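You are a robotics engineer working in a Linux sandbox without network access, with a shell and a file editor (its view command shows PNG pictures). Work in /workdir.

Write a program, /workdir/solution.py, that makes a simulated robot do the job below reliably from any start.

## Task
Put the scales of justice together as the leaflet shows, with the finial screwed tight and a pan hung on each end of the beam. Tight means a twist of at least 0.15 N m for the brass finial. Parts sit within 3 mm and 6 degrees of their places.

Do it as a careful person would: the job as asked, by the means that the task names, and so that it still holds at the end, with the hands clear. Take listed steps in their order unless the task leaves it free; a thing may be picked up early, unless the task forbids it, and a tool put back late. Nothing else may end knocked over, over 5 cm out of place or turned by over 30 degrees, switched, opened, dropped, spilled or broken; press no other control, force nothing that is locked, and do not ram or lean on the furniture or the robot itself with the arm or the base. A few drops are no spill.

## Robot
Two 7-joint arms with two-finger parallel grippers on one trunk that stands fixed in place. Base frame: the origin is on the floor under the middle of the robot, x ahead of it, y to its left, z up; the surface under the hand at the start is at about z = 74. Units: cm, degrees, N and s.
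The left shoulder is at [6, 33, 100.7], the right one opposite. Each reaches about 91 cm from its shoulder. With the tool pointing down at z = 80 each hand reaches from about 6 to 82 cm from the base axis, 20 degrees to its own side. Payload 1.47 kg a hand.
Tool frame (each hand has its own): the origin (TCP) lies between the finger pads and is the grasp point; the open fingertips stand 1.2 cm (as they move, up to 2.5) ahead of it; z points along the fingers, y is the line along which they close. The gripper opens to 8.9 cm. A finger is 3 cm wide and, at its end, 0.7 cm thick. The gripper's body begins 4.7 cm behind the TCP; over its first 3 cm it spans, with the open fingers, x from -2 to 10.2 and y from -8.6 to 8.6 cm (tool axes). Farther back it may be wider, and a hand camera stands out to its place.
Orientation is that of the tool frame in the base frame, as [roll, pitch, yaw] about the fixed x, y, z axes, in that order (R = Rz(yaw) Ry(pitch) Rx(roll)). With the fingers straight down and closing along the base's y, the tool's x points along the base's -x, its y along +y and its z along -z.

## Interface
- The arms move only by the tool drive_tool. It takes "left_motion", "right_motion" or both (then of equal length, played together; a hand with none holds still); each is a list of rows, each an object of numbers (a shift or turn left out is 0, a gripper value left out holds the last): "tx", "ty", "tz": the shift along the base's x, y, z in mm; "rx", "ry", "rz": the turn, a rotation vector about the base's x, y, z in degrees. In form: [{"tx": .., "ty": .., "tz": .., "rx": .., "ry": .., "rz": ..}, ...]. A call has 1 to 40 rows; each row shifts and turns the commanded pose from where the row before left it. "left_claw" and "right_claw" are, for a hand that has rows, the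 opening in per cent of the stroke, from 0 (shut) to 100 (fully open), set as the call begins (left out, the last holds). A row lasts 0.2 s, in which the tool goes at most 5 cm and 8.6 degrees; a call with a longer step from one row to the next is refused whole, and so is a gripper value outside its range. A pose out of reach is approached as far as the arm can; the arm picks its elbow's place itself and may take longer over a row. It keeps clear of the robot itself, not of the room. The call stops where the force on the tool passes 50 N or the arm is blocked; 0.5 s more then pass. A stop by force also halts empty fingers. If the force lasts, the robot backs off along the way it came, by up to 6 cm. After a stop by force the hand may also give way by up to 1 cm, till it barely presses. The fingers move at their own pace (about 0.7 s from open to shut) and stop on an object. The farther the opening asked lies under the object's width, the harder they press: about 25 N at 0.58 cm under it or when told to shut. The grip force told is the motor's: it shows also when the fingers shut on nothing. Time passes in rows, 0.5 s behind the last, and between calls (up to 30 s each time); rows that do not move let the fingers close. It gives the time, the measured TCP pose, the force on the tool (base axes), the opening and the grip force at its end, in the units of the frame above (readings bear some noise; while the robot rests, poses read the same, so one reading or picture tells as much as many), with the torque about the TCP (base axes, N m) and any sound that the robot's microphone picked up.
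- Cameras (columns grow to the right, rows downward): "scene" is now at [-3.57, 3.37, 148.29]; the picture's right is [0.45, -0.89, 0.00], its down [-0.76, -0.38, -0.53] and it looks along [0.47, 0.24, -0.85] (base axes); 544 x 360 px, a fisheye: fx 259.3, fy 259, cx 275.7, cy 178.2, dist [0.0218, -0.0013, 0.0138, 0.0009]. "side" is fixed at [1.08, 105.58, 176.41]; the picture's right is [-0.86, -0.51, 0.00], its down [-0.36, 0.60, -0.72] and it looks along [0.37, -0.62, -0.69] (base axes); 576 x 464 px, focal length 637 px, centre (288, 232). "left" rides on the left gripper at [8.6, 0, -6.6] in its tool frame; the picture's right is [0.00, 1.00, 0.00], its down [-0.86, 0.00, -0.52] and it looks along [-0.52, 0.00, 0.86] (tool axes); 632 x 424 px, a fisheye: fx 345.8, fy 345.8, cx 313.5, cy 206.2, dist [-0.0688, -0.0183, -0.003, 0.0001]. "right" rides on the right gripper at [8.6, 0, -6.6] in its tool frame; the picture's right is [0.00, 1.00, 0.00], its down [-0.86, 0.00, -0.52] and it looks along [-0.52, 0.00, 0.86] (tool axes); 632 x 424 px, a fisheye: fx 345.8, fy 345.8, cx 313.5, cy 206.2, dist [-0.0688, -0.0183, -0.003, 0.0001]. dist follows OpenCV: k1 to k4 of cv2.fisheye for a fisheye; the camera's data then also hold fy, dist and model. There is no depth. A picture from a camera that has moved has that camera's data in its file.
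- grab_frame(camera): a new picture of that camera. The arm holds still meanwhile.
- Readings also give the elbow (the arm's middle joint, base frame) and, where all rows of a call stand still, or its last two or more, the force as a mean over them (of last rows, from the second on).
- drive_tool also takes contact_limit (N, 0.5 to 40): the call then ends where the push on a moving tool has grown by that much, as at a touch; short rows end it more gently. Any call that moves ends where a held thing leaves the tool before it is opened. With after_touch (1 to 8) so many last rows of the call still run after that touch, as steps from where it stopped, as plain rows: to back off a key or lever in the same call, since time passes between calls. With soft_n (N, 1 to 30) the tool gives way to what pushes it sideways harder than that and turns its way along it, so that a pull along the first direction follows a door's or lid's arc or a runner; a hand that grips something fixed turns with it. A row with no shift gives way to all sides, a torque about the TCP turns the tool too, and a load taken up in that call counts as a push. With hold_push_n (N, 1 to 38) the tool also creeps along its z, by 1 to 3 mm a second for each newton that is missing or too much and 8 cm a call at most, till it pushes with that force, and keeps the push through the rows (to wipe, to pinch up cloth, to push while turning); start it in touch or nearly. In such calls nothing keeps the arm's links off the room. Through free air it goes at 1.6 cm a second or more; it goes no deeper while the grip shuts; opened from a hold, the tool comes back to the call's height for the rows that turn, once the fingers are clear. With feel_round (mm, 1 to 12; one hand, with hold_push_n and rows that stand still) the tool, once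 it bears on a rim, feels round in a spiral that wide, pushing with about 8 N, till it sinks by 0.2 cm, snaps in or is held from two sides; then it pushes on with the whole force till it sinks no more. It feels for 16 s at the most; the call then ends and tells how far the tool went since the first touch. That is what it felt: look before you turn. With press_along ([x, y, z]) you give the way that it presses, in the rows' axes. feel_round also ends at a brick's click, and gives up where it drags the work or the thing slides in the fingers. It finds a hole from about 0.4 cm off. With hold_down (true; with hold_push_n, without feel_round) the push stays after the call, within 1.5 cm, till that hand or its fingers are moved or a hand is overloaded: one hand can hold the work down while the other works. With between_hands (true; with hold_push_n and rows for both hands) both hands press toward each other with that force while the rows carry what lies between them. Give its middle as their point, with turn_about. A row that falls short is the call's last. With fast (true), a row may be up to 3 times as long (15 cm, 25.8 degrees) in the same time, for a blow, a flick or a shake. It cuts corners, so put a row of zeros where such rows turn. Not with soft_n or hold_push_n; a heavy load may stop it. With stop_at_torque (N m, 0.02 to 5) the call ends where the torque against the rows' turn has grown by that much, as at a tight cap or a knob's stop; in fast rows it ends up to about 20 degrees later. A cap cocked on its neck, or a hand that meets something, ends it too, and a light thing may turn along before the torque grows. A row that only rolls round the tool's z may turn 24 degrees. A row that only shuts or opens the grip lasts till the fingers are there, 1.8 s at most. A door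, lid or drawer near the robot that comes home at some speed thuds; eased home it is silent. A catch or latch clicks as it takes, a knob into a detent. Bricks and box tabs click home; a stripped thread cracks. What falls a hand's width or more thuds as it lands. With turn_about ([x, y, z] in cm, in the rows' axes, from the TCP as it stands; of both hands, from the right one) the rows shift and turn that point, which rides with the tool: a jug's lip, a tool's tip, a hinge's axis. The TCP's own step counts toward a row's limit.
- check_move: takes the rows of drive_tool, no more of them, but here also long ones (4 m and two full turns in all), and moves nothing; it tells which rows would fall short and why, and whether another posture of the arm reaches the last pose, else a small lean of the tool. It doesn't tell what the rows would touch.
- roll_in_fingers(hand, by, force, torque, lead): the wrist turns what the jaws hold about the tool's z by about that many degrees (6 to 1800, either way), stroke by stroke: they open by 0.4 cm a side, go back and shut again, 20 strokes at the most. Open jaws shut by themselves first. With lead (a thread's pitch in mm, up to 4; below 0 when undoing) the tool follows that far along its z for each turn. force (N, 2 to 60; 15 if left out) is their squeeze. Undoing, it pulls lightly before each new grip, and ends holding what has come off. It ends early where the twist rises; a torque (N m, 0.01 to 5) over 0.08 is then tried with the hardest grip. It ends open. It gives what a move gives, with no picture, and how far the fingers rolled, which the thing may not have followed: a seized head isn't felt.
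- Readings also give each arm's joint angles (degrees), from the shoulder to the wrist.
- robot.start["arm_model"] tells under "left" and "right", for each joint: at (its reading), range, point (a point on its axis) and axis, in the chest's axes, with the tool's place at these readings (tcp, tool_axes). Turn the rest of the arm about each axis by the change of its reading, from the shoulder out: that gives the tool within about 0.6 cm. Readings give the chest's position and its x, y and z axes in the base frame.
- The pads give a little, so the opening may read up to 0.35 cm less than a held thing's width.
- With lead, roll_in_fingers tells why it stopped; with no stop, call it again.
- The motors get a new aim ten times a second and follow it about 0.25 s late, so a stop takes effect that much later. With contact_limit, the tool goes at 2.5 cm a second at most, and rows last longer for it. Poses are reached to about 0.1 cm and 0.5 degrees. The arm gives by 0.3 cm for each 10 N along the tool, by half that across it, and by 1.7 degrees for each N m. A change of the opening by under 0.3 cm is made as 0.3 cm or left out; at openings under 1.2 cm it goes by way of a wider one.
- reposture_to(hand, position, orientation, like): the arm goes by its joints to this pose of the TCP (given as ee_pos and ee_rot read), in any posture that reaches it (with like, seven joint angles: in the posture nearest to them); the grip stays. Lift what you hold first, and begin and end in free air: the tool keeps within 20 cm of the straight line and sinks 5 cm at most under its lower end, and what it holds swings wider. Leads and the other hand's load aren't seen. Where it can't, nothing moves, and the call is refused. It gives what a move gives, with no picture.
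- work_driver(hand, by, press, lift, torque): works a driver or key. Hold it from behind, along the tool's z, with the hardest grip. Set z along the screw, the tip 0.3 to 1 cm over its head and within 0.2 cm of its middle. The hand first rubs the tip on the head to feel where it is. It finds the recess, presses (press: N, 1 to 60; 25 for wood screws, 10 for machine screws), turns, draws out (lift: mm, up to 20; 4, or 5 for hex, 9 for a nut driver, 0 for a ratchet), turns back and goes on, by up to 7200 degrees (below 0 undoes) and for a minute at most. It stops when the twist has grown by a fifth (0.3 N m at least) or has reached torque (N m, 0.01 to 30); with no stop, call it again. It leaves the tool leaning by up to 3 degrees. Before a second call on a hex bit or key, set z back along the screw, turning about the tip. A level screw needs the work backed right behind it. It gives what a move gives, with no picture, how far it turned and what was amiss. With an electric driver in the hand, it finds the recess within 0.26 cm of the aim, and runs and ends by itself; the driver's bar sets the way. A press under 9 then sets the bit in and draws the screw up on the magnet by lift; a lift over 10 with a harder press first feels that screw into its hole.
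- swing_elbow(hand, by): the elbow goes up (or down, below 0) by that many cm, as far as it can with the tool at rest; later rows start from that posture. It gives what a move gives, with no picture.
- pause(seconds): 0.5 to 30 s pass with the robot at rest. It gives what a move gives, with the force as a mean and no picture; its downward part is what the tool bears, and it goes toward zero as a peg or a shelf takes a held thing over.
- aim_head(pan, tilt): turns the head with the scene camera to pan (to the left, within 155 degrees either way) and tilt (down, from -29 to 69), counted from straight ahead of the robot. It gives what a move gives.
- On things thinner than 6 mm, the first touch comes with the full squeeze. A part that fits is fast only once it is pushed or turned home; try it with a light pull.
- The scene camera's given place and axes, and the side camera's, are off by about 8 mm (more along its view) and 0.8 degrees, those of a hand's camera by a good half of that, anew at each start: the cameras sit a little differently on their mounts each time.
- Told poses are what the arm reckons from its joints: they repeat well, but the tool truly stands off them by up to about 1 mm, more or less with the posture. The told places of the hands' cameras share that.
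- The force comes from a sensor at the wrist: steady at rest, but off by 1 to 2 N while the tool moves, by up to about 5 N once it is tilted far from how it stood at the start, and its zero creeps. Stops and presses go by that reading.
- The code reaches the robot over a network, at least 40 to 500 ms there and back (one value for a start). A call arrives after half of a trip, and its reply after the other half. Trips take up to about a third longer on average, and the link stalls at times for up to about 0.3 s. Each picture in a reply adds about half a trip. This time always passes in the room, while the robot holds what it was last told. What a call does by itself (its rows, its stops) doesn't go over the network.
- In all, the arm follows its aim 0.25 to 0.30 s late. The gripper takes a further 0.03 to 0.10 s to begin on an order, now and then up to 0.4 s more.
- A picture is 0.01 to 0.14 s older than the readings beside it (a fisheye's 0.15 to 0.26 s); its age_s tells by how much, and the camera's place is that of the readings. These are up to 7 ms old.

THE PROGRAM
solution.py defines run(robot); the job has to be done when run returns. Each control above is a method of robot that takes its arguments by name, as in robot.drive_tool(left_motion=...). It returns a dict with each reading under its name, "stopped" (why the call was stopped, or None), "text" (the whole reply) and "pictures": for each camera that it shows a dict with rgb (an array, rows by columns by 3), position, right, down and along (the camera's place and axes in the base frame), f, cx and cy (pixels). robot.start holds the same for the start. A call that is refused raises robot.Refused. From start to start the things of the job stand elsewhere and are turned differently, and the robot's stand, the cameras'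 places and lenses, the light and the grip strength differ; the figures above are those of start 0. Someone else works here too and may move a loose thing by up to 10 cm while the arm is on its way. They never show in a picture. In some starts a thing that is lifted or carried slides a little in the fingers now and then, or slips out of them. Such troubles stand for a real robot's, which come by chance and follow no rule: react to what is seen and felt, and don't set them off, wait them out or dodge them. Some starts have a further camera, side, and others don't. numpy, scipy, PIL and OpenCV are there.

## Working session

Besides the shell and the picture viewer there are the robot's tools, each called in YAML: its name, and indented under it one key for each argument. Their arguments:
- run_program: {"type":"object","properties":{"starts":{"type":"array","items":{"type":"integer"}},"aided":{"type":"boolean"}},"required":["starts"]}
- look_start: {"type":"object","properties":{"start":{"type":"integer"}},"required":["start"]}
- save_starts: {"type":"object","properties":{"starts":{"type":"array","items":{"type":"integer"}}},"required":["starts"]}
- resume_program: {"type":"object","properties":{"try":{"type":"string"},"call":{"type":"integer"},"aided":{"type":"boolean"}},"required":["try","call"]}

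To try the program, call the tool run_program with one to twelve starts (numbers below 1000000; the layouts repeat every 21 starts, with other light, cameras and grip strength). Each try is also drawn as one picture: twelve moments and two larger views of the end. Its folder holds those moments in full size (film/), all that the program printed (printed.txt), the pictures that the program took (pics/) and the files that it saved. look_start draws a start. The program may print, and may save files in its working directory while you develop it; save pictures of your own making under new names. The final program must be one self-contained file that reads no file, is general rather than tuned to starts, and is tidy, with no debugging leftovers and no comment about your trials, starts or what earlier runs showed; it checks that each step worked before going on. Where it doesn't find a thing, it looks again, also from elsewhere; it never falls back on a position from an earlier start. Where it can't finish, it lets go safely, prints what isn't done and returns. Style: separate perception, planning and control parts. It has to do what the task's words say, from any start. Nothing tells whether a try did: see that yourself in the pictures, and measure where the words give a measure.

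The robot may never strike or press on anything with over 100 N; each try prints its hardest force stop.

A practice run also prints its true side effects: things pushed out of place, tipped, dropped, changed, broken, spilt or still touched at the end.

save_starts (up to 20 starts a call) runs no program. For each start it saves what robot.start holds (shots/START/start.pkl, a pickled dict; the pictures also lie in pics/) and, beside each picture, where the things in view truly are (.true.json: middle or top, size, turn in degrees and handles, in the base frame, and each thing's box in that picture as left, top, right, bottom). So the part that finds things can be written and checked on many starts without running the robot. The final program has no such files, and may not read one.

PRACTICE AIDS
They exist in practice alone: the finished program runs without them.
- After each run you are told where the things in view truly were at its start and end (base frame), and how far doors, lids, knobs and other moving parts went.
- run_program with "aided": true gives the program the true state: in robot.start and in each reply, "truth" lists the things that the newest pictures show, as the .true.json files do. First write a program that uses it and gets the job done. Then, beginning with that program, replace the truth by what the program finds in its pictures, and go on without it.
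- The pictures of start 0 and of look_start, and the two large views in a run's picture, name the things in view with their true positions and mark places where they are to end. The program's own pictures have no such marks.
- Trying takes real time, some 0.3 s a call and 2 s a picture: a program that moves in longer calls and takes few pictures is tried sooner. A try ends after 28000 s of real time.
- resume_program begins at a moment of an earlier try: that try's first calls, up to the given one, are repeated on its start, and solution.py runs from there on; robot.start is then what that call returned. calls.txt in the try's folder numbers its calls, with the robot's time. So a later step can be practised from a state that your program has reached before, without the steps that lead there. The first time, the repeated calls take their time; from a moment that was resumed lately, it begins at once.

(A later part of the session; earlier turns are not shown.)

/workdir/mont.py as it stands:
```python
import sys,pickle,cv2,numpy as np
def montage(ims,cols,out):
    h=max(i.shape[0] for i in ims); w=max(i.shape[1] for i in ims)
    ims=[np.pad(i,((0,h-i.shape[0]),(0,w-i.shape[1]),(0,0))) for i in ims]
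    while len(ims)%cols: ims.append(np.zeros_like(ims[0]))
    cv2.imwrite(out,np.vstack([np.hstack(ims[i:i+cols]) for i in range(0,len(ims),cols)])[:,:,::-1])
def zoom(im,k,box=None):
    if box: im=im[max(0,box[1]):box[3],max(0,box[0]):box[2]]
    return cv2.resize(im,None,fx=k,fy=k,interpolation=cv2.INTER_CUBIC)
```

```bash
cd /workdir && cat src/c_*.py
```

```text
# ---------------------------------------------------------------------------
# Perception: pictures and their cameras
# ---------------------------------------------------------------------------

NOMINAL_TABLE = 74.0
COARSE = 2               # masks and silhouettes use every second pixel


class Calibration:
    """What is known of both hand cameras' mounts and of the table's height."""

    def __init__(self):
        self.mean = np.r_[np.zeros(12), NOMINAL_TABLE]
        self.information = np.diag(np.r_[[0.6] * 3, [0.008] * 3, [0.6] * 3, [0.008] * 3, 0.05] ** -2.0)

    @staticmethod
    def slot(hand):
        return slice(6 * HANDS.index(hand), 6 * HANDS.index(hand) + 6)

    @property
    def table(self):
        return self.mean[12]


class View:
    """A hand camera's picture with its lens, its place and maps of its colours."""

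    def __init__(self, hand, picture, calibration, tool, opening):
        self.hand, self.calibration, self.tool = hand, calibration, tool
        self.fingers = hand_shape(opening, 0.12), tool
        self.rgb = np.asarray(picture["rgb"])[..., :3]
        self.size = np.array(self.rgb.shape[1::-1])
        self.focal = np.array([picture["f"], picture.get("fy", picture["f"])])
        self.centre = np.array([picture["cx"], picture["cy"]])
        self.bend = np.asarray(picture["dist"])
        u, _, vt = np.linalg.svd(np.column_stack([picture[k] for k in ("right", "down", "along")]))
        self.told = pose(u @ vt, picture["position"])
        self.smooth = cv2.GaussianBlur(self.rgb.astype(np.float32), (0, 0), 0.6)
        self.maps = self._colour_maps()
        self.grid = np.stack(np.meshgrid(*(np.arange(0, n, COARSE) for n in self.size)), -1)

    @property
    def pose(self):
        return self.told @ twist(self.calibration.mean[Calibration.slot(self.hand)])

    def _bent(self, angle):
        return angle * np.polyval(np.r_[self.bend[::-1], 1], angle * angle)

    def image(self, points):
        """Pixels of points given in the camera's frame."""
        radius = np.hypot(points[..., 0], points[..., 1]) + 1e-12
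        angle = np.arctan2(radius, points[..., 2])
        bent = self._bent(np.minimum(angle, 1.35)) + np.maximum(angle - 1.35, 0)
        return self.centre + self.focal * points[..., :2] * (bent / radius)[..., None]

    def project(self, points):
        return self.image(apply(inv(self.pose), points))

    def rays(self, pixels):
        flat = (np.asarray(pixels, float) - self.centre) / self.focal
        bent = np.linalg.norm(flat, axis=-1, keepdims=True) + 1e-12
        angles = np.linspace(0, 1.35, 200)
        angle = np.interp(bent, self._bent(angles), angles)
        return np.concatenate([flat / bent * np.sin(angle), np.cos(angle)], -1) @ self.pose[:3, :3].T

    def cast(self, pixels, height):
        """Where the rays through these pixels meet a level plane."""
        eye, ray = self.pose[:3, 3], self.rays(pixels)
        return eye + ray * ((height - eye[2]) / np.minimum(ray[..., 2], -1e-3))[..., None]

    def shows(self, pixels, margin=0):
        inside = ((pixels >= margin) & (pixels <= self.size - 1 - margin)).all(-1)
        return inside & (np.linalg.norm((pixels - self.centre) / self.focal, axis=-1) < 0.93)

    def sample(self, layer, pixels):
        grid = pixels.astype(np.float32).reshape(len(pixels), -1, 2)
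        values = cv2.remap(layer, grid[..., 0], grid[..., 1], cv2.INTER_LINEAR, borderMode=cv2.BORDER_REPLICATE)
        return values.reshape(pixels.shape[:-1] + layer.shape[2:])

    def behind(self, shape, T):
        """A coarse mask of the rays that meet a large shape."""
        eye = self.pose[:3, 3]
        far = eye + 200 * self.rays(self.grid).reshape(-1, 3)
        return shape.hides(apply(inv(T), eye), apply(inv(T), far)).reshape(self.grid.shape[:2])

    def outlines(self, shape, T):
        """The outlines of a small shape's solids, in coarse pixels."""
        pixels = (self.project(apply(T, shape.corners)) / COARSE).astype(np.float32)
        return [cv2.convexHull(part)[:, 0] for part in np.split(pixels, shape.splits)]

    def silhouette(self, shape, T):
        return paint(self.outlines(shape, T), np.zeros(2), self.grid.shape[1::-1])

    def _colour_maps(self):
        """Maps from 0 to 1 for each material, judged against the table's own tint."""
        soft = cv2.GaussianBlur(self.rgb.astype(np.float32), (0, 0), 0.9)
        red, green, blue = np.moveaxis(np.log(soft + 8), -1, 0)
        yellowness, redness, light = green - blue, red - green, soft.mean(-1)
        spots = np.stack(np.meshgrid(np.arange(30, 85, 1.5), np.arange(-35, 68, 1.5), NOMINAL_TABLE), -1).reshape(-1, 3)
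        pixels = self.project(spots)
        pixels = pixels[self.shows(pixels)].astype(int)
        if len(pixels) < 50:
            pixels = np.argwhere(light[::8, ::8] >= np.median(light))[:, ::-1] * 8
        tints = np.array([layer[pixels[:, 1], pixels[:, 0]] for layer in (yellowness, redness, light)]).T
        tints = tints[tints[:, 2] >= 0.5 * np.percentile(tints[:, 2], 75)]
        warmth = tints[:, 0] + tints[:, 1]
        tint = np.median(tints[warmth < np.percentile(warmth, 15) + 0.07], axis=0)
        yellowness, redness, light = yellowness - tint[0], redness - tint[1], light / tint[2]
        warmth = yellowness + redness

        def above(layer, level, width):
            return np.clip((layer - level) / width + 0.5, 0, 1).astype(np.float32)

        lit = above(light, 0.15, 0.1)
        brass = above(warmth, 0.45, 0.3) * above(yellowness, 0.05, 0.1) * above(redness, 0.08, 0.1) * lit
        marble = above(yellowness - redness, 0.085, 0.05) * above(yellowness, 0.06, 0.05) * (1 - brass) * lit
        table = (above(-warmth, -0.12, 0.08) * above(-yellowness, -0.06, 0.05) * above(yellowness, -0.15, 0.05)
                 * above(light, 0.35, 0.1))
        glare = np.maximum(above(light, 1.45, 0.2), above(soft.min(-1), 235, 15)) * above(warmth, 0.14, 0.08)
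        return {"brass": brass, "marble": marble, "table": table, "glare": glare}


def paint(outlines, origin, size):
    canvas = np.zeros(tuple(size[::-1]), np.uint8)
    for outline in outlines:
        cv2.fillConvexPoly(canvas, np.round((outline - origin) * 16).astype(np.int32), 1, shift=4)
    return canvas > 0


def grown(mask, radius):
    kernel = cv2.getStructuringElement(cv2.MORPH_ELLIPSE, (2 * radius + 1,) * 2)
    return cv2.dilate(mask.astype(np.uint8), kernel) > 0


# ---------------------------------------------------------------------------
# Perception: fitting shapes to the edges in pictures
# ---------------------------------------------------------------------------

ARM_SLACK = np.r_[[0.04] * 3, [0.001] * 3]       # how far a told hand pose may be off
EDGE_NOISE = 1.0                                 # px, allowing for neighbours that err alike


class Body:
    """Pieces that move as one, with the doubt about their pose.

    The doubt is a shift (cm) and a turn (rad) in the axes of a frame."""

    def __init__(self, pieces, frame, doubt, grounded=False):
        self.start, self.frame, self.doubt, self.grounded = list(pieces), frame, np.asarray(doubt, float), grounded
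        self.motion = np.eye(4)
        self.support = self.edges = 0

    @property
    def pieces(self):
        return [(shape, colour, self.motion @ T) for shape, colour, T in self.start]

    @property
    def fit(self):
        """The share of the visible outline that lies on edges."""
        return self.support / (self.edges + 10)


class Trace:
    """A piece's visible outline in a view, with the picture sampled across it."""

    def __init__(self, view, camera, piece, screens, reach):
        shape, self.colour, T = piece
        eye = apply(inv(T), camera[:3, 3])
        points, tangents = shape.contour(eye)
        to_camera = inv(camera) @ T
        keep = view.shows(view.image(apply(to_camera, points)), 4) & ~shape.hides(eye, points)
        for other, place in screens:
            keep[keep] = ~other.hides(apply(inv(place), camera[:3, 3]), apply(inv(place) @ T, points[keep]))
        points, tangents = points[keep], tangents[keep]
        across = unit(np.cross(tangents, points - eye))
        behind = [shape.hides(eye, eye + 4 * (points + side * 0.07 * across - eye)) for side in (1, -1)]
        self.inward = behind[0].astype(int) - behind[1]
        self.world, self.local = apply(T, points), apply(to_camera, points)
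        self.pixels = view.image(self.local)
        rates = np.stack([view.image(self.local + 0.01 * axis) - self.pixels for axis in np.eye(3)], -1) / 0.01
        along = unit(np.einsum("nij,nj->ni", rates, tangents @ to_camera[:3, :3].T))
        self.normals = along[:, ::-1] * (1, -1)
        self.gradient = np.einsum("ni,nij->nj", self.normals, rates)
        self.inward = self.inward * np.sign((self.gradient * (across @ to_camera[:3, :3].T)).sum(1))
        self.steps = np.arange(-reach - 1, reach + 1.1, 0.5)
        self.strength = self._strength(view, along) if len(points) else np.zeros((0, len(self.steps)))

    def _strength(self, view, along):
        steps = np.r_[self.steps[0] - 0.5, self.steps, self.steps[-1] + 0.5]
        grid = (self.pixels[:, None, None] + steps[:, None, None] * self.normals[:, None, None]
                + np.array([-1, 0, 1])[:, None] * along[:, None, None])
        colours = view.sample(view.smooth, grid).mean(2)
        change = colours[:, 2:] - colours[:, :-2]
        light = change.mean(2, keepdims=True)
        strength = np.sqrt(light[..., 0] ** 2 + 3 * ((change - light) ** 2).sum(2))
        material = np.pad(view.sample(view.maps[self.colour], grid[:, :, 1]), ((0, 0), (3, 3)), mode="edge")
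        entering = (material[:, 8:] - material[:, :-8]) * self.inward[:, None]
        self.belief = np.where(self.inward[:, None] != 0, np.clip(0.4 + entering, 0.15, 1.0), 0.6)
        return strength

    def best_shift(self, reach):
        """The shift in the picture that lays most of the outline on edges."""
        span = np.arange(-reach, reach + 0.1, 0.5 if reach < 10 else 1.0)
        shifts = np.stack(np.meshgrid(span, span), -1).reshape(-1, 2)
        shifts = shifts[np.linalg.norm(shifts, axis=1) <= reach]
        index = np.round((self.normals @ shifts.T - self.steps[0]) * 2).astype(int)
        return shifts, np.take_along_axis(np.sqrt(self.strength) * self.belief, index, 1).sum(0)

    def offsets(self, shift_px, width):
        """Each sample's distance to its edge in px, and a weight for it."""
        s = self.strength
        peak = (s[:, 1:-1] >= s[:, 2:]) & (s[:, 1:-1] > s[:, :-2]) & (s[:, 1:-1] > 4)
        near = np.exp(-0.5 * ((self.steps[1:-1] - (self.normals @ shift_px)[:, None]) / width) ** 2)
        merit = peak * np.sqrt(s[:, 1:-1]) * self.belief[:, 1:-1] * near
        rows, best = np.arange(len(s)), merit.argmax(1) + 1
        before, top, after = s[rows, best - 1], s[rows, best], s[rows, best + 1]
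        offset = self.steps[best] + 0.25 * (before - after) / np.minimum(before - 2 * top + after, -1e-6)
        return offset, (merit.max(1) > 0.05) * np.minimum(1, top / 20)


def adjust(bodies, views, screens=(), reaches=(8, 5, 3, 2, 2, 2), learn=False):
    """Move the bodies so that their outlines lie on the edges in the views.

    Screens are other (shape, pose) pairs that may hide them. With learn, the
    cameras' mounts and the table's height are improved as well."""
    calibration = views[0].calibration
    first_body = 13 + 6 * len(views)
    prior = np.diag(np.r_[np.zeros(13), np.concatenate([ARM_SLACK] * len(views) + [b.doubt for b in bodies]) ** -2.0])
    prior[:13, :13] = calibration.information if learn else np.eye(13) * 1e12
    state = np.zeros(len(prior))
    for reach in reaches:
        normal, pull = prior.copy(), -prior @ state
        for body in bodies:
            body.support = body.edges = 0
        for v, view in enumerate(views):
            mount, own = Calibration.slot(view.hand), slice(13 + 6 * v, 19 + 6 * v)
            camera = view.pose @ twist(state[mount] + state[own])
            for b, body in enumerate(bodies):
                traces = []
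                for i, piece in enumerate(body.pieces):
                    others = [(s, T) for o in bodies for j, (s, _, T) in enumerate(o.pieces) if (o, j) != (body, i)]
                    traces.append(Trace(view, camera, piece, others + list(screens) + [view.fingers], reach))
                traces = [t for t in traces if len(t.pixels) > 5]
                jump = np.zeros(2)
                if reach > 2 and traces:
                    votes = [t.best_shift(reach) for t in traces]
                    jump = votes[0][0][np.argmax(sum(merit for _, merit in votes))]
                for trace in traces:
                    offset, weight = trace.offsets(jump, 1.5 + 0.1 * reach)
                    body.edges += len(offset)
                    body.support += np.sum((weight > 0) & (np.abs(offset) < 1.0))
                    weight = weight / (1 + ((offset - trace.normals @ jump) / (0.25 * reach)) ** 2) / EDGE_NOISE ** 2
                    rates = np.zeros((len(offset), len(state)))
                    rates[:, mount] = rates[:, own] = -np.c_[trace.gradient, np.cross(trace.local, trace.gradient)]
                    gradient = trace.gradient @ camera[:3, :3].T
                    frame = body.frame @ shift(*state[first_body + 6 * b:][:3])
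                    framed = gradient @ frame[:3, :3]
                    rates[:, first_body + 6 * b:][:, :6] = np.c_[framed, np.cross(apply(inv(frame), trace.world), framed)]
                    rates[:, 12] = gradient[:, 2] * body.grounded
                    normal += rates.T @ (rates * weight[:, None])
                    pull += rates.T @ (weight * offset)
        state += np.linalg.solve(normal, pull)
        for b, body in enumerate(bodies):
            moved = body.frame @ twist(state[first_body + 6 * b:][:6]) @ inv(body.frame)
            body.motion = shift(z=state[12] * body.grounded) @ moved
    if learn:
        calibration.mean += state[:13]
        calibration.information = np.linalg.inv(np.linalg.inv(normal)[:13, :13])
```

```bash
cd /workdir && cat src/d_*.py
```

```text
# ---------------------------------------------------------------------------
# Perception: finding the parts by their silhouettes
# ---------------------------------------------------------------------------

PARTS = ("plinth", "column", "beam", "finial", "pan", "pan")
FIXED = 1e-6             # the doubt about something that cannot change
PERCHED_DOUBT = (0.4, 0.4, 0.2, 0.06, 0.06, 0.1)

Find = namedtuple("Find", "score fill kind pose")


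def colour_of(kind):
    return "marble" if kind == "plinth" else "brass"


class Thing:
    """A part or the leaflet. The plinth carries what is mounted on it, as (kind, offset)."""

    def __init__(self, kind, T, perched=False):
        self.kind, self.pose, self.mounted = kind, T, []
        self.perched = perched   # it need not rest flat on the table
        self.fit = 1.0           # the share of its outline that lay on edges when it was last seen
        self.rise = 0.0          # how much higher it seemed to that camera than it is

    @property
    def pieces(self):
        return [(SHAPES[kind], colour_of(kind), self.pose @ offset)
                for kind, offset in [(self.kind, np.eye(4))] + self.mounted]

    @property
    def middle(self):
        return apply(self.pose, SHAPES[self.kind].middle)

    @property
    def cloud(self):
        return np.vstack([apply(T, shape.cloud) for shape, _, T in self.pieces])

    def body(self, rise=FIXED):
        """A body that may slide and turn on the table, or in all ways if perched. Hung pans are left out."""
        if self.perched:
            return Body(self.pieces, shift(*self.middle), PERCHED_DOUBT)
        spin = FIXED if self.kind in ROUND and abs(self.pose[2, 2]) > 0.9 else 0.2
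        pieces = [piece for i, piece in enumerate(self.pieces) if i == 0 or piece[0] is not SHAPES["pan"]]
        return Body(pieces, shift(*self.middle), (1, 1, rise, FIXED, FIXED, spin), grounded=True)


def screens_of(things):
    return [(shape, T) for thing in things for shape, _, T in thing.pieces]


class Clues:
    """What a view says for and against a part, pixel by pixel, leaving out what is known."""

    def __init__(self, view, leaflet, screens=()):
        self.view = view
        self.clear = view.shows(view.grid) & ~view.behind(*view.fingers)
        if leaflet:
            self.clear &= ~grown(view.behind(SHAPES["leaflet"], leaflet.pose), 4)
        self.explain(screens)

    def explain(self, screens):
        claimed = np.zeros_like(self.clear)
        for shape, T in screens:
            if apply(inv(self.view.pose) @ T, shape.middle)[2] > 0:
                claimed |= self.view.silhouette(shape, T)
        self.free = self.clear & ~grown(claimed, 2)
        maps = {name: layer[::COARSE, ::COARSE] for name, layer in self.view.maps.items()}
        maps["brass"] = np.maximum(maps["brass"], 0.7 * maps["glare"])
        self.table, self.marble = maps["table"] * self.clear, maps["marble"] * self.clear
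        self.evidence = {colour: (1.2 * maps[colour] - 0.2) * self.free - 0.8 * self.table
                         for colour in ("brass", "marble")}

    def weigh(self, kind, T):
        """The evidence for a part at this pose, the number of pixels that could give some, and of all its pixels."""
        outlines = self.view.outlines(SHAPES[kind], T)
        corner, stencil = cutout(outlines)
        return [float((window(layer, corner, stencil.shape[::-1]) * stencil).sum())
                for layer in (self.evidence[colour_of(kind)], self.free)] + [float(stencil.sum())]

    def votes(self, points, plinth):
        """The evidence for brass at each point of a grid, and which points are in plain sight."""
        pixels = self.view.project(points) / COARSE
        layers = np.dstack([self.evidence["brass"] - 0.5 * self.table - 1.3 * self.marble, self.free, self.table])
        votes, free, table = np.moveaxis(self.view.sample(layers.astype(np.float32), pixels), -1, 0)
        seen = self.view.shows(pixels * COARSE) & (free > 0.5)
        unsure, local = seen & (table < 0.5), inv(plinth.pose)
        seen[unsure] = ~SHAPES["plinth"].hides(apply(local, self.view.pose[:3, 3]), apply(local, points[unsure]))
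        return votes * seen, seen

    def spots(self, colour, height):
        """Where blobs of a colour lie on the table, if their middles are at this height."""
        count, labels, stats, centres = cv2.connectedComponentsWithStats((self.evidence[colour] > 0.4).astype(np.uint8))
        spots = []
        for label in 1 + np.flatnonzero(stats[1:, cv2.CC_STAT_AREA] >= 20):
            ring = grown(labels == label, 5) & self.free & (labels == 0)
            spot = self.view.cast(centres[label] * COARSE, height)
            if self.table[ring].sum() > 0.4 * ring.sum() and np.linalg.norm(spot - self.view.pose[:3, 3]) < 75:
                spots.append((stats[label, cv2.CC_STAT_AREA], spot))
        return spots


def cutout(outlines):
    """The corner and the mask of the smallest window round some outlines."""
    points = np.vstack(outlines)
    corner = np.floor(points.min(0)).astype(int)
    return corner, paint(outlines, corner, np.ceil(points.max(0)).astype(int) - corner + 1)


def window(layer, corner, size):
    """A part of a map, with zeros beyond its border."""
    move = np.float32([[1, 0, -corner[0]], [0, 1, -corner[1]]])
    return cv2.warpAffine(layer.astype(np.float32, copy=False), move, tuple(map(int, size)), flags=cv2.INTER_NEAREST)


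def slide_match(kind, T, clues, reach, slack):
    """The shift over the table that fits a part best. Views may disagree by slack."""
    shape, step = SHAPES[kind], reach / 12
    span = np.arange(-12, 13) * step
    slides = np.stack(np.meshgrid(span, span, 0), -1)[:, :, 0]
    middle = apply(T, shape.middle)
    total = np.zeros(slides.shape[:2], np.float32)
    for clue in clues:
        moves = np.round((clue.view.project(middle + slides) - clue.view.project(middle)) / COARSE).astype(int)
        least, most = moves.min((0, 1)), moves.max((0, 1))
        corner, stencil = cutout(clue.view.outlines(shape, T))
        patch = window(clue.evidence[colour_of(kind)], corner + least, most - least + stencil.shape[::-1])
        response = cv2.matchTemplate(patch, stencil.astype(np.float32), cv2.TM_CCORR)
        scores = response[moves[..., 1] - least[1], moves[..., 0] - least[0]]
        total += 0.1 * scores + 0.9 * cv2.dilate(scores, np.ones((1 + 2 * round(slack / step),) * 2))
    return total.max(), shift(*slides[np.unravel_index(total.argmax(), total.shape)]) @ T


def match(kind, poses, clues, slack):
    """The best fit of a part near one of these poses, which share a place on the table."""
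    middle = apply(poses[0], SHAPES[kind].middle)
    clues = [clue for clue in clues if clue.view.shows(clue.view.project(middle))]
    if not clues:
        return Find(0, 0, kind, poses[0])
    fits = sorted((slide_match(kind, T, clues, 4.5, slack) for T in poses), key=lambda fit: -fit[0])
    score, T = max((slide_match(kind, T, clues, 1.8, slack) for _, T in fits[:4]), key=lambda fit: fit[0])
    _, free, whole = np.transpose([clue.weigh(kind, T) for clue in clues])
    return Find(score, score / (free.sum() + 1) if (free > 0.5 * whole).any() else 0, kind, T)


def nudge_match(kind, T, clue, frame, steps):
    """Nudge a pose by ever finer steps (twists in a frame) while its silhouette gains by it."""
    best = clue.weigh(kind, T)[0]
    for scale in (1, 1, 1, 0.5, 0.5, 0.5, 0.25, 0.25, 0.125):
        for step in np.vstack([steps, np.negative(steps)]):
            nudged = frame @ twist(scale * step) @ inv(frame) @ T
            score = clue.weigh(kind, nudged)[0]
            if score > 1.005 * best + 1:
                best, T = score, nudged
    return T


def brass_field(clues, plinth, low, high, step):
    """A grid of points, and how well the views agree that each lies in brass of no known part."""
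    points = np.stack(np.meshgrid(*map(np.arange, low, high, [step] * 3), indexing="ij"), -1)
    total, count = 0, 1
    for clue in clues:
        votes, seen = clue.votes(points, plinth)
        total, count = total + votes, count + seen
    return points, total / count


def brass_places(clues, plinth):
    """Where most unknown brass is, low over the table or at any height by the plinth; the likeliest first."""
    table = plinth.pose[2, 3]
    points, field = brass_field(clues, plinth, (24, -52, table + 0.5), (100, 72, table + 20), 1.0)
    field *= (points[..., 2] < table + 9) | (np.linalg.norm((points - plinth.middle)[..., :2], axis=-1) < 13)
    mass = uniform_filter(np.maximum(field - 0.3, 0), 5, mode="constant")
    for _ in range(3):
        if mass.max() > 0.002:
            place = points[np.unravel_index(mass.argmax(), mass.shape)]
            mass[np.linalg.norm(points - place, axis=-1) < 10] = 0
            yield place


def poses_within(kind, points, field, chains=400):
    """Distinct poses of a part, in any attitude, that lie well inside the brass of a field."""
    shape, chance = SHAPES[kind], np.random.default_rng(0)
    cloud = chance.permutation(shape.cloud)[:90] - shape.middle
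    origin, step = points[0, 0, 0], points[1, 1, 1] - points[0, 0, 0]

    def inside(poses):
        return map_coordinates(field, ((apply(poses, cloud) - origin) / step).T, order=1, cval=-1.5).mean(0)

    seeds = points[field >= np.sort(field, axis=None)[-300]]
    poses = pose(Rotation.from_quat(chance.normal(size=(chains, 4))).as_matrix(), chance.choice(seeds, chains))
    scores = inside(poses)
    for scale in np.geomspace(2.0, 0.08, 150):
        sizes = scale * np.r_[1, 1, 1, 1 / np.sqrt(np.var(cloud, 0).sum() - np.var(cloud, 0))]
        tried = poses @ twist(chance.normal(size=(chains, 6)) * sizes * (chance.random((chains, 6)) < 0.4))
        gains = np.maximum(inside(tried) - scores, 0)
        poses[gains > 0], scores = tried[gains > 0], scores + gains
    found, tree = [], cKDTree(shape.cloud)
    for T in poses[np.argsort(-scores)[:min(120, np.sum(scores > 0))]] @ shift(*-shape.middle):
        if all(tree.query(apply(inv(other) @ T, shape.corners))[0].max() > 0.7 for other in found):
            found.append(T)
    return found[:8]


def stay_heading(T, views, screens):
    """A pan's pose turned about its axis so that its two thin stays lie on lines in the views."""
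    turned = T @ turn(Z, np.arange(0, 180, 2))
    stays = np.vstack([np.linspace(cone.a, cone.b, 24)[2:-2] for cone in SHAPES["pan"].solids[2:]])
    points, bare = apply(turned, stays), Shape(SHAPES["pan"].solids[:2])
    along = np.diff(points.reshape(len(turned), 2, -1, 3), axis=2)[:, :, :1].repeat(len(stays) // 2, 2).reshape(points.shape)
    merit = 0
    for view in views:
        eye = view.pose[:3, 3]
        across = unit(np.cross(along, points - eye)) * (0.13 + 0.005 * np.linalg.norm(points - eye, axis=-1, keepdims=True))
        left, middle, right = (view.sample(view.smooth, view.project(points + side * across)) for side in (-1, 0, 1))
        contrast = np.sqrt(np.maximum(((middle - left) * (middle - right)).sum(-1), 0))
        seen = view.shows(view.project(points))
        for shape, place in [(bare, T), view.fingers] + screens:
            seen &= ~shape.hides(apply(inv(place), eye), apply(inv(place), points.reshape(-1, 3))).reshape(seen.shape)
        merit = merit + (np.sqrt(contrast) * seen).sum(1)
    return turned[np.argmax(merit + np.roll(merit, 1) / 2 + np.roll(merit, -1) / 2)]


def find_leaflet(views, table):
    """The leaflet, by its lower edge: it covers the table behind that, but not before it or beside it."""
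    step = 0.5
    spots = np.stack(np.meshgrid(np.arange(60, 104, step), np.arange(-50, 75, step), table, indexing="ij"), -1)[:, :, 0]
    covered, count = 0, 0.5
    for view in views:
        pixels = view.project(spots)
        seen = view.shows(pixels) * view.sample(Clues(view, None).clear.astype(np.float32), pixels / COARSE)
        covered, count = covered + seen * (1 - 2 * view.sample(view.maps["table"], pixels)), count + seen
    span = np.arange(-26, 26.1, step)
    offsets = np.stack(np.meshgrid(span, span, 0, indexing="ij"), -1)[:, :, 0]
    best, leaflet = 0.4, None
    for yaw in np.arange(-30, 31, 1.5):
        depth, aside, _ = np.moveaxis(apply(turn(Z, -yaw), offsets), -1, 0)
        beyond = np.abs(aside) - LEAFLET_WIDTH / 2
        kernel = (np.abs(depth) < 1.5) * np.where(beyond < 0, np.sign(depth), -3.0 * (beyond < 3) * (depth > 0))
        scores = cv2.filter2D((covered / count).astype(np.float32), -1, kernel / np.abs(kernel).sum(),
                              borderType=cv2.BORDER_CONSTANT)
        if scores.max() > best:
            spot = spots[np.unravel_index(scores.argmax(), scores.shape)]
            best, leaflet = scores.max(), Thing("leaflet", shift(*spot) @ turn(Z, yaw))
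    return leaflet


# ---------------------------------------------------------------------------
# Perception: the scene as far as it is known
# ---------------------------------------------------------------------------

GOOD_FIT = 0.4           # the least share of a part's outline that has to lie on edges
SURE_FIT = 0.68          # a fallen part that fits less well than this may be perched
IN_HAND_DOUBT = (0.5, 0.15, 0.5, 0.015, 0.15, 0.04)
IN_HAND_STEPS = np.diag([0.4, 0, 0.4, 0, 0.08, 0])[[0, 2, 4]]


class Scene:
    def __init__(self):
        self.calibration = Calibration()
        self.calibrated = False
        self.leaflet = None
        self.parts = []          # what stands or lies on the table
        self.held = None         # the part in the working hand
        self.mounted = []        # shared with the plinth, and kept while that is lost from sight
        self.fallen = set()      # kinds that may rest in any way

    @property
    def plinth(self):
        return next((part for part in self.parts if part.kind == "plinth"), None)

    @property
    def missing(self):
        kinds = list(PARTS)
        for kind in [part.kind for part in self.others()] + [kind for kind, _ in self.mounted]:
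            kinds.remove(kind)
        return kinds

    def others(self, *things):
        return [part for part in self.parts + [self.held] if part and part not in things]

    def screens(self, thing):
        """All that may cover a thing in a picture, with what is mounted on it."""
        return screens_of(self.others(thing)) + screens_of([thing])[1:]

    def survey(self, views):
        """Find the leaflet and all parts afresh. The first survey also calibrates the cameras."""
        self.parts = []
        self.leaflet = self.leaflet or find_leaflet(views, self.calibration.table)
        for _ in range(3):
            found = self._detect(views)
            if found and not self.calibrated:
                self._calibrate(found, views)
            for thing in found:
                self._confirm(thing, [thing.pose], views)
            self.fallen.update(self.missing)

    def search(self, views, hints):
        """Look for fallen parts in any attitude, such as on the plinth. Hints are likely (kind, pose) pairs."""
        for part in self.others(self.plinth):
            if part.kind in self.fallen and part.fit < SURE_FIT:
                self.parts.remove(part)
                hints = hints + [(part.kind, part.pose)]
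        clues = [Clues(view, self.leaflet) for view in views]
        for kind in self.missing:
            for clue in clues:
                clue.explain(screens_of(self.others(self.plinth)) + screens_of([self.plinth])[1:])
            for place in brass_places(clues, self.plinth):
                low = np.maximum(place - 12, (0, -99, self.calibration.table))
                starts = poses_within(kind, *brass_field(clues, self.plinth, low, place + 12, 0.3))
                starts += [T for hinted, T in hints if hinted == kind and np.linalg.norm(T[:3, 3] - place) < 12]
                near = sorted((view for view in views if view.shows(view.project(place))),
                              key=lambda view: np.linalg.norm(view.pose[:3, 3] - place))[:7]
                if starts and near:
                    self.parts.append(Thing(kind, starts[0], perched=True))
                    if self._confirm(self.parts[-1], starts, near):
                        break

    def forget(self, thing):
        """Give up what was known of a part; it may have fallen."""
        self.parts = [part for part in self.parts if part is not thing]
        self.held = None if self.held is thing else self.held
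        self.fallen.add(thing.kind)

    def update(self, view):
        """Forget the parts that a view shows to be gone, and find them if it shows where they went."""
        clue = Clues(view, self.leaflet)
        for part in list(self.parts):
            if view.shows(view.project(part.middle)):
                clue.explain(self.screens(part))
                score, free, whole = clue.weigh(part.kind, part.pose)
                if free > max(0.4 * whole, 40) and score < 0.05 * free:
                    self.parts.remove(part)
        if self.missing:
            for thing in self._detect([view]):
                self._confirm(thing, [thing.pose], [view])

    def locate(self, thing, view, rise=FIXED):
        """Measure a part on the table closely; it is forgotten if it does not fit."""
        slid = match(thing.kind, [thing.pose], [Clues(view, self.leaflet, self.screens(thing))], 0).pose
        starts = [thing.pose, slid] if apart(slid, thing.pose)[0] > 0.4 else [thing.pose]
        return self._confirm(thing, starts, [view], rise)

    def locate_plinth(self, view):
        """Measure the plinth closely against this camera, and how far the beam has turned in its play."""
        plinth = self.plinth
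        if not plinth or not self.locate(plinth, view, rise=0.1):
            return False
        for index, (kind, offset) in enumerate(self.mounted):
            deviation = self.deviation(index, [view]) if kind == "beam" else None
            if deviation is not None:
                self.mounted[index] = kind, offset @ turn(Z, heading(deviation))
                return self._confirm(plinth, [plinth.pose], [view], 0.1)
        return True

    def locate_held(self, view):
        """Measure how the held part sits in the fingers."""
        held, screens = self.held, screens_of(self.parts)
        pads = view.tool @ shift(z=1.5)
        bodies = []
        for start in (held.pose, nudge_match(held.kind, held.pose, Clues(view, self.leaflet, screens), pads, IN_HAND_STEPS)):
            bodies.append(Body(Thing(held.kind, start).pieces, pads, IN_HAND_DOUBT))
            adjust(bodies[-1:], [view], screens, (10, 6, 3, 2, 2))
        best = max(bodies, key=lambda body: body.support)
        held.fit = best.fit
        if best.fit >= GOOD_FIT:
            held.pose = best.pieces[0][2]

    def deviation(self, index, views):
        """How far a mounted part is seen from its seat, as a pose in the seat's frame, or None."""
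        kind, offset = self.mounted[index]
        seat = shift(z=self.plinth.rise) @ self.plinth.pose @ offset
        doubt = (0.2, 0.2, 0.5, 0.1, 0.1, 0.2) if kind == "pan" else (0.05, 0.05, 0.5, 0.01, 0.01, 0.1 if kind == "beam" else FIXED)
        body = Body(Thing(kind, seat).pieces, seat @ shift(z=BOSS_BOTTOM * (kind == "pan")), doubt)
        screens = self.screens(self.plinth)
        del screens[index - len(self.mounted)]
        adjust([body], views, screens + screens_of([self.plinth])[:1], (10, 6, 3, 2, 2))
        return inv(seat) @ body.motion @ seat if body.fit > GOOD_FIT else None

    def _calibrate(self, things, views):
        prior = self.calibration.information
        for reaches in ((12, 8, 5, 3), (4, 2, 2)):
            self.calibration.information = prior
            bodies = [thing.body() for thing in things]
            adjust(bodies, views, (), reaches, learn=True)
            for thing, body in zip(things, bodies):
                thing.pose = body.motion @ thing.pose
        self.leaflet = find_leaflet(views, self.calibration.table) or self.leaflet
        self.calibrated = True

    def _confirm(self, thing, starts, views, rise=FIXED):
        """Fit a part to the edges in the views from the best of some poses, or forget it."""
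        screens, fits = screens_of(self.others(thing)), []
        for start in starts:
            thing.pose = start
            for reaches in ((10, 6, 3), (3, 2, 2)):
                body = thing.body(rise)
                adjust([body], views, screens, reaches)
                risen = 0 if thing.perched else (body.motion @ thing.pose - thing.pose)[2, 3]
                thing.pose = shift(z=-risen) @ body.motion @ thing.pose
                if thing.kind == "pan" and reaches[0] > 3:
                    thing.pose = stay_heading(thing.pose, views, screens)
            fits.append((body.support * body.fit, body.fit, risen, thing.pose))
        _, thing.fit, thing.rise, thing.pose = max(fits, key=lambda fit: fit[0])
        if thing.fit < GOOD_FIT:
            self.parts.remove(thing)
        return thing.fit >= GOOD_FIT

    def _detect(self, views):
        """Find what is missing among the blobs that nothing known accounts for."""
        clues = [Clues(view, self.leaflet) for view in views]
        found = []
        for colour in ("marble", "brass"):
            kinds = [kind for kind in RESTS if colour_of(kind) == colour]
            if not set(kinds) & set(self.missing):
                continue
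            for clue in clues:
                clue.explain(screens_of(self.others()))
            spots = [spot for clue in clues for spot in clue.spots(colour, self.calibration.table + 1.5)]
            tried, finds = [], []
            for _, spot in sorted(spots, key=lambda pair: -pair[0])[:30]:
                if all(np.linalg.norm(spot - other) > 2.5 for other in tried):
                    tried.append(spot)
                    finds.append(max(self._readings(kinds, spot, clues), key=lambda find: find.score))
            taken = [part.cloud for part in self.parts]
            for find in sorted(finds, key=lambda find: -find.score):
                thing = Thing(find.kind, find.pose)
                if find.fill > 0.35 and all(cKDTree(cloud).query(thing.cloud)[0].min() > 0.3 for cloud in taken):
                    taken.append(thing.cloud)
                    if find.kind in self.missing:
                        self._enter(thing, clues)
                        found.append(thing)
        return found

    def _readings(self, kinds, spot, clues):
        """The best fit at a spot of each kind in each of its likely rests."""
        for kind in kinds:
            for attitude, yaws in RESTS[kind][:None if kind in self.fallen else 1 + (kind == "finial")]:
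                place = shift(*spot[:2], self.calibration.table) @ turn(Z, np.array(yaws)) @ resting(kind, attitude)
                yield match(kind, place, clues, 0.2 if self.calibrated else 0.8)

    def _enter(self, thing, clues):
        """Take up a found part. The plinth is turned so that what is mounted on it shows."""
        def shown(T):
            return sum(clue.weigh(kind, T @ offset)[0] for kind, offset in self.mounted for clue in clues)

        if thing.kind == "plinth":
            thing.mounted = self.mounted
            thing.pose = max(thing.pose @ symmetries("plinth"), key=shown)
        self.parts.append(thing)
```

```bash
cd /workdir && cat src/e_*.py src/f_*.py src/h_*.py dev.py
```

```text
# ---------------------------------------------------------------------------
# Planning: the arms' kinematics
# ---------------------------------------------------------------------------

WRIST_LENGTH = 24.7      # from the TCP back to the wrist
WRIST_OFFSET = 7.6       # from the tool's axis to the wrist
LONGEST_STRETCH = 64.2   # from the shoulder to the wrist, a little short of straight
TURN_WEIGHT = 20.0       # cm that count as much as one radian


class Arm:
    """Forward and inverse kinematics of one arm, for many postures at once."""

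    def __init__(self, start, hand):
        model = start["arm_model"][hand]
        chest = pose(np.transpose(start["chest axes"]), start["chest position"])
        self.at = np.array(model["at"])
        self.low, self.high = np.transpose(model["range"])
        self.points = apply(chest, model["point"])
        self.axes = unit(np.array(model["axis"]) @ chest[:3, :3].T)
        self.crosses = np.cross(np.eye(3), self.axes[:, None])
        tool = chest @ pose(np.transpose(model["tool_axes"]), model["tcp"])
        self.tool = pose(Rotation.from_matrix(tool[:3, :3]).as_matrix(), tool[:3, 3])
        self.shoulder = self.points[0]

    def stretch(self, tools):
        """How far the wrist is from the shoulder, at the least, for each pose of the tool."""
        x, y, z = np.einsum("...ij,...i->j...", tools[..., :3, :3], self.shoulder - tools[..., :3, 3])
        return np.hypot(np.hypot(x, y) - WRIST_OFFSET, z + WRIST_LENGTH)

    def forward(self, joints):
        """The tool's poses, and a point and the direction of each joint's axis."""
        angles = np.radians(joints - self.at)[..., None, None]
        R, t = np.tile(np.eye(3), (len(joints), 1, 1)), 0
        points, axes = [], []
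        for i, cross in enumerate(self.crosses):
            points.append(R @ self.points[i] + t)
            axes.append(R @ self.axes[i])
            R = R @ (np.eye(3) + np.sin(angles[:, i]) * cross + (1 - np.cos(angles[:, i])) * (cross @ cross))
            t = points[-1] - R @ self.points[i]
        return pose(R, t) @ self.tool, np.stack(points, 1), np.stack(axes, 1)

    def solve(self, tools, joints, rounds, mobility=np.ones(7)):
        """Postures near the given ones for these poses, and whether they get there."""
        for _ in range(rounds):
            reached, points, axes = self.forward(joints)
            turns = np.cross(reached[:, :3, :3], tools[:, :3, :3], axis=1).sum(2) / 2
            error = np.hstack([tools[:, :3, 3] - reached[:, :3, 3], TURN_WEIGHT * turns])
            rates = np.concatenate([np.cross(axes, reached[:, None, :3, 3] - points), TURN_WEIGHT * axes], 2)
            eased = rates * mobility[:, None]
            steps = np.degrees(eased @ np.linalg.solve(rates.transpose(0, 2, 1) @ eased + np.eye(6), error[..., None]))
            joints = joints + steps[..., 0] / np.maximum(1, np.abs(steps).max(1) / 20)
        return joints, np.linalg.norm(error, axis=1) < 0.1

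    def postures(self, tools):
        """An elbow-up posture for each pose, and how awkward it is (infinite if out of reach)."""
        wrist = tools[:, :3, 3] - WRIST_LENGTH * tools[:, :3, 2] - self.shoulder
        joints = np.tile([0.0, 15, 0, 95, 0, 70, 0], (len(tools), 1))
        joints[:, 0] = -np.degrees(np.arctan2(wrist[:, 1], wrist[:, 0]))
        own = inv(self.forward(joints)[0]) @ tools
        joints[:, 6] = np.degrees(np.arctan2(own[:, 1, 0] - own[:, 0, 1], own[:, 0, 0] + own[:, 1, 1]))
        joints[:, 6] *= np.sign(self.axes[6] @ self.tool[:3, 2])
        joints, reached = self.solve(tools, joints, 25, np.array([1, 1, 0.02, 1, 1, 1, 1]))
        joints[:, 6] = (joints[:, 6] + 180) % 360 - 180
        stretch = np.linalg.norm(self.forward(joints)[1][:, 4] - self.shoulder, axis=1)
        elbow, roll, bend, spin = joints[:, 3:].T
        usable = (reached & (stretch < LONGEST_STRETCH) & (elbow > 20) & (bend > -70) & (bend < 135)
                  & (joints > self.low + 15).all(1) & (joints < self.high - 15).all(1))
        cost = (np.maximum(stretch - 60, 0) ** 2 / 20 + (roll / 120) ** 2
                + np.maximum(1 - np.abs(bend) / 25, 0) + (np.maximum(np.abs(spin) - 100, 0) / 55) ** 2)
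        return joints, np.where(usable, cost, np.inf)

    def follow(self, tools, joints):
        """The postures that the arm passes through along these poses, or None."""
        passed = []
        for tool in tools:
            (joints,), (reached,) = self.solve(tool[None], joints[None], 5)
            if not reached or (joints < self.low + 3).any() or (joints > self.high - 3).any():
                return None
            passed.append(joints)
        return np.array(passed)


# ---------------------------------------------------------------------------
# Planning: the ways to hold each part
# ---------------------------------------------------------------------------

Grasp = namedtuple("Grasp", "tool width cost carries")   # tool: its pose in the part's frame


def pinch(width, tip, tilt, cost, frame=np.eye(4), carries=True):
    """A grasp along the frame's y, either way round.

    The hand leans from the frame's z towards its x, with the middle of the
    fingertips at tip (x, z). A grasp that does not carry only serves to drag."""
    tool = frame @ shift(tip[0], 0, tip[1]) @ turn(Y, tilt) @ turn(X, 180) @ shift(z=-fingertip(width))
    return [Grasp(tool @ turn(Z, spin), width, cost, carries) for spin in (0, 180)]


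def sine_cosine(degrees):
    return np.array([np.sin(np.radians(degrees)), np.cos(np.radians(degrees))])


def plinth_grasps():
    """By the rod, else by the stud or the finial once the rod is covered."""
    finial = STEP_TOP + COLUMN_HEIGHT + BEAM_HEIGHT
    for tilt in (0, 20, 40, 55):
        sine, cosine = sine_cosine(tilt)
        for azimuth, width in ((0, 0.5), (90, 1.0)):
            yield from pinch(width, (-sine, 12.5 - cosine), tilt, tilt / 60 + 1 - width, turn(Z, azimuth), False)
        for azimuth in range(0, 180, 30):
            for width, cost in ((0.45, 3), (2 * FINIAL_RADIUS, 6)):
                tip = (-FINGER_HALF_WIDTH * cosine * (tilt > 0), finial + 0.25 + FINGER_HALF_WIDTH * sine)
                yield from pinch(width, tip, tilt, tilt / 60 + cost, turn(Z, azimuth), False)


def column_grasps():
    for tilt in (0, 12, 25, 40):
        yield from pinch(3.2, (0, 10.7) - 1.7 * sine_cosine(tilt), tilt, tilt / 60)
    for tilt in (45, 60, 75, 90, 110, 130):
        for bite in (1.2, 0.6):
            yield from pinch(2.55, (0, 6.0) - bite * sine_cosine(tilt), tilt, 2.2 - bite)


def beam_grasps():
    for tilt in (0, 15, 30, 45):
        tip = (-min(1.1, tilt / 23), 0.2 + FINGER_HALF_WIDTH * sine_cosine(tilt)[0])
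        yield from pinch(1.95, tip, tilt, (tilt / 25) ** 2)
    for side in (90, -90):
        for bite in (0.55, 0.1):
            yield from pinch(BEAM_HEIGHT, (3.6, -bite), 0, 2 - bite, shift(z=BEAM_HEIGHT / 2) @ turn(X, side))
    for azimuth in (45, 65, 90, 115, 135, 225, 245, 270, 295, 315):
        for tilt in (20, 30, 40):
            yield from pinch(0.4, (0, 1.15 + tilt / 110), tilt, tilt / 20, shift(PIN_SPAN) @ turn(Z, azimuth), False)


def finial_grasps():
    width = 2 * FINIAL_RADIUS
    for tilt in (0, 15):
        yield from pinch(width, (0, 0.4 + tilt / 50), tilt, tilt / 30)
    for tilt, floors in ((30, [-0.3, 0.15]), (45, [-0.3, 0.15]), (60, [-0.3, 0.15]), (75, [0.15]), (90, [-0.6]),
                         (110, [-0.3]), (130, [0.4])):
        for floor in floors:
            sine, cosine = FINGER_HALF_WIDTH * np.abs(sine_cosine(tilt))
            overlap = FINIAL_DRUM - floor - min(sine, 0.9) * (tilt < 70)
            yield from pinch(width, (0.2 - FINIAL_RADIUS + cosine, floor + sine), tilt, max(0.0, 1.5 - overlap))


def pan_grasps():
    for azimuth in range(0, 180, 15):
        for tilt in (0, 12, 25, 40, 60, 75, 90):
            for low in (BOSS_BOTTOM + 0.2, BOSS_BOTTOM + 0.45):
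                sine, cosine = sine_cosine(tilt)
                aside = (tilt > 45) * np.array([-sine - FINGER_HALF_WIDTH * cosine, FINGER_HALF_WIDTH * sine - cosine])
                cost = tilt / 50 + abs(azimuth - 90) / 45 + 3 * (low - BOSS_BOTTOM - 0.2)
                yield from pinch(2.2, (0, low) + aside, tilt, cost, turn(Z, azimuth))


def finial_grip(finial):
    """Where the TCP has to be to roll an upright finial by its drum."""
    return apply(finial, (0.45 + fingertip(2 * FINIAL_RADIUS)) * Z)


def box_distance(points, boxes):
    """How far each point lies outside the nearest box, along the axis where that is most."""
    middles, halves = boxes.mean(-1), np.diff(boxes)[..., 0] / 2
    return np.min([(np.abs(points - middle) - half).max(-1) for middle, half in zip(middles, halves)], axis=0)


def fitting(cloud, grasps):
    """The grasps in which a part's points touch nothing of the hand but the pads."""
    return [g for g in grasps if box_distance(apply(inv(g.tool), cloud), hand_boxes(g.width + 0.3)).min() > 0.02]


GRASPS = {kind: fitting(SHAPES[kind].cloud, grasps) for kind, grasps in (
    ("plinth", plinth_grasps()), ("column", column_grasps()), ("beam", beam_grasps()),
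    ("finial", finial_grasps()), ("pan", pan_grasps()))}


# ---------------------------------------------------------------------------
# Control: moving the hands and reading them
# ---------------------------------------------------------------------------

ROW_TURN = 7.5           # degrees
MOST_ROWS = 40


def rows_along(path, step):
    """Rows that follow a path with a gentle start and end, none longer than step."""
    effort = [max(distance / step, angle / ROW_TURN, 1e-6) for distance, angle in map(apart, path, path[1:])]
    marks = np.r_[0, np.cumsum(effort)]
    if marks[-1] < 1:
        pace = np.ones(1)
    else:
        count = int(marks[-1]) + 3
        pace = np.minimum(np.minimum(np.arange(count), np.arange(count)[::-1]) + 1, 3)
    places = np.interp(np.cumsum(pace) / pace.sum() * marks[-1], marks, np.arange(len(path)))
    index = np.minimum(places.astype(int), len(path) - 2)
    stops = [path[0]] + [between(path[i], path[i + 1], share) for i, share in zip(index, places - index)]
    return [dict(zip(("tx", "ty", "tz", "rx", "ry", "rz"), np.r_[10 * (b - a)[:3, 3], rotation_vector(a, b)].tolist()))
            for a, b in zip(stops, stops[1:])]


class Hands:
    """The robot's two hands, with their latest readings."""

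    def __init__(self, robot):
        self.robot, self.readings = robot, robot.start
        self.aims = {}           # the commanded poses, where known; the hands stick a little off them

    def call(self, control, **arguments):
        try:
            reply = getattr(self.robot, control)(**arguments)
        except self.robot.Refused as refusal:
            raise Trouble(f"{control} was refused: {refusal}") from refusal
        if "left_ee_pos" in reply:
            self.readings = reply
        return reply

    def tool(self, hand):
        R = Rotation.from_euler("xyz", self.readings[hand + "_ee_rot"], degrees=True).as_matrix()
        return pose(R, self.readings[hand + "_ee_pos"])

    def joints(self, hand):
        return np.array(self.readings[hand + "_joint angles"])

    def opening(self, hand):
        return float(np.clip(self.readings[hand + "_grip_width"], 0, FULL_OPENING))

    def drive(self, hand, rows, **options):
        """Play rows; gives the reason if they were stopped."""
        for first in range(0, len(rows), MOST_ROWS):
            stopped = self.call("drive_tool", **{hand + "_motion": rows[first:first + MOST_ROWS]}, **options)["stopped"]
            if stopped:
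                return stopped
        return None

    def follow(self, hand, path, step=3.5, **options):
        aim = self.aims.pop(hand, self.tool(hand))
        stopped = self.drive(hand, rows_along(np.vstack([[aim], path]), step), **options)
        distance, angle = apart(path[-1], self.tool(hand))
        if not stopped and distance < 0.3 and angle < 2:
            self.aims[hand] = between(path[-1], self.tool(hand), 0.25)
        return stopped

    def straight(self, hand, goal, step=2.0, **options):
        return self.follow(hand, goal[None], step, **options)

    def reposture(self, hand, goal, joints):
        self.aims.pop(hand, None)
        self.call("reposture_to", hand=hand, position=goal[:3, 3].tolist(), like=joints.tolist(),
                  orientation=Rotation.from_matrix(goal[:3, :3]).as_euler("xyz", degrees=True).tolist())

    def open(self, hand, opening):
        self.drive(hand, [{}], **{hand + "_claw": float(min(100, 100 * opening / FULL_OPENING))})

    def feel(self, hand):
        """Press down lightly and feel round in a spiral till the held part sinks."""
        self.aims.pop(hand, None)
        self.drive(hand, [{}], hold_push_n=4, feel_round=4, press_along=[0, 0, -1])

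    def screw(self, hand, degrees, torque, lead):
        """Roll what lies between the fingers, clockwise if degrees is positive; tells whether the twist rose."""
        self.aims.pop(hand, None)
        reply = self.call("roll_in_fingers", hand=hand, by=degrees, force=15, torque=torque, lead=lead)
        return "twist" in (reply["stopped"] or "")

    def bears_twist(self, hand, torque):
        """Grip and turn clockwise by a few degrees; tells whether this torque was met."""
        self.aims.pop(hand, None)
        self.open(hand, 0)
        return "torque" in (self.drive(hand, [{"rz": -0.3}] * 20, stop_at_torque=torque) or "")

    def pause(self, seconds):
        self.call("pause", seconds=seconds)

    def picture(self, hand):
        self.pause(0.5)
        return self.call("grab_frame", camera=hand)["pictures"][hand]


import pickle,glob,json,time,sys
for f in sorted(glob.glob('/workdir/src/*.py')): exec(compile(open(f).read(),f,'exec'))
sys.path.insert(0,'/workdir')
from mont import *
np.set_printoptions(precision=3,suppress=True,linewidth=170)
def overlay(view,pieces,box=True,size=620,screens=(),camera=None):
    cam=view.pose if camera is None else camera; pts=[];found=[]
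    hands=[view.fingers]
    for i,p in enumerate(pieces):
        t=Trace(view,cam,p,[(s,T) for j,(s,_,T) in enumerate(pieces) if j!=i]+list(screens)+(hands if p[1]!='dark' else []),2)
        if len(t.pixels)==0: continue
        o,w=t.offsets(np.zeros(2),1.7); pts.append(t.pixels); found.append((t.pixels+t.normals*o[:,None])[w>0])
    if not pts: return view.rgb
    pts=np.vstack(pts); found=np.vstack(found)
    lo=np.maximum(pts.min(0)-10,0).astype(int); hi=np.minimum(pts.max(0)+10,view.size).astype(int)
    if not box: lo=np.zeros(2,int); hi=view.size
    k=min(8,size/max(hi-lo)); im=zoom(view.rgb,k,(*lo,*hi))
    for P,c in ((found,(0,255,0)),(pts,(255,0,0))):
        for a in P: cv2.circle(im,tuple(((a-lo+.5)*k-.5).round().astype(int).tolist()),1,c,-1)
    return im
NAMES={'marble plinth':'plinth','reeded column':'column','balance beam':'beam','hanging pan':'pan','brass finial':'finial'}
def report(sc,truth):
    for t in truth:
        if t['name'] not in NAMES: print('  ',t); continue
        k=NAMES[t['name']]; c=[p for p in sc.parts if p.kind==k]
        if not c: print('  MISSING',k); continue
        p=min(c,key=lambda p:np.linalg.norm(p.middle-t['centre']))
        yaw=heading(p.pose) if k!='finial' else np.degrees(np.arctan2(p.pose[1,2],p.pose[0,2]))
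        print('  ',k,(p.middle-t['centre']).round(2),round((yaw-t['yaw']+90)%180-90,1) if k!='column' else '',round(getattr(p,'fit',0),2),end=';')
    print()
def load(run,n):
    d=pickle.load(open(f'/workdir/runs/{run}/view{n:03d}.pkl','rb')); s=d['state']; sc=Scene()
    sc.calibration.mean,sc.calibration.information,sc.calibrated=s['cal'][0].copy(),s['cal'][1].copy(),s['cal'][2]
    sc.parts=[Thing(*p) for p in s['parts']]; sc.mounted+=s['mounted']; sc.fallen=s['fallen']
    if sc.plinth: sc.plinth.mounted=sc.mounted
    sc.held=s['held'] and Thing(*s['held']); sc.leaflet=None if s['leaflet'] is None else Thing('leaflet',s['leaflet'])
    if sc.held: sc.held.pose=d['tool']@inv(s['grasp'][0])
    return sc,loadview(run,n,sc),d
def loadview(run,n,sc):
    d=pickle.load(open(f'/workdir/runs/{run}/view{n:03d}.pkl','rb'))
    p=dict(d['picture']); p['rgb']=cv2.imdecode(p['rgb'],1)
    return View(d['hand'],p,sc.calibration,d['tool'],d['opening'])
def planner(n=0): return Planner(pickle.load(open(f'/workdir/shots/{n}/start.pkl','rb')))
def space(sc,*wo): return Space([t for t in sc.parts+[sc.leaflet] if t and t not in wo],sc.calibration.table)
```

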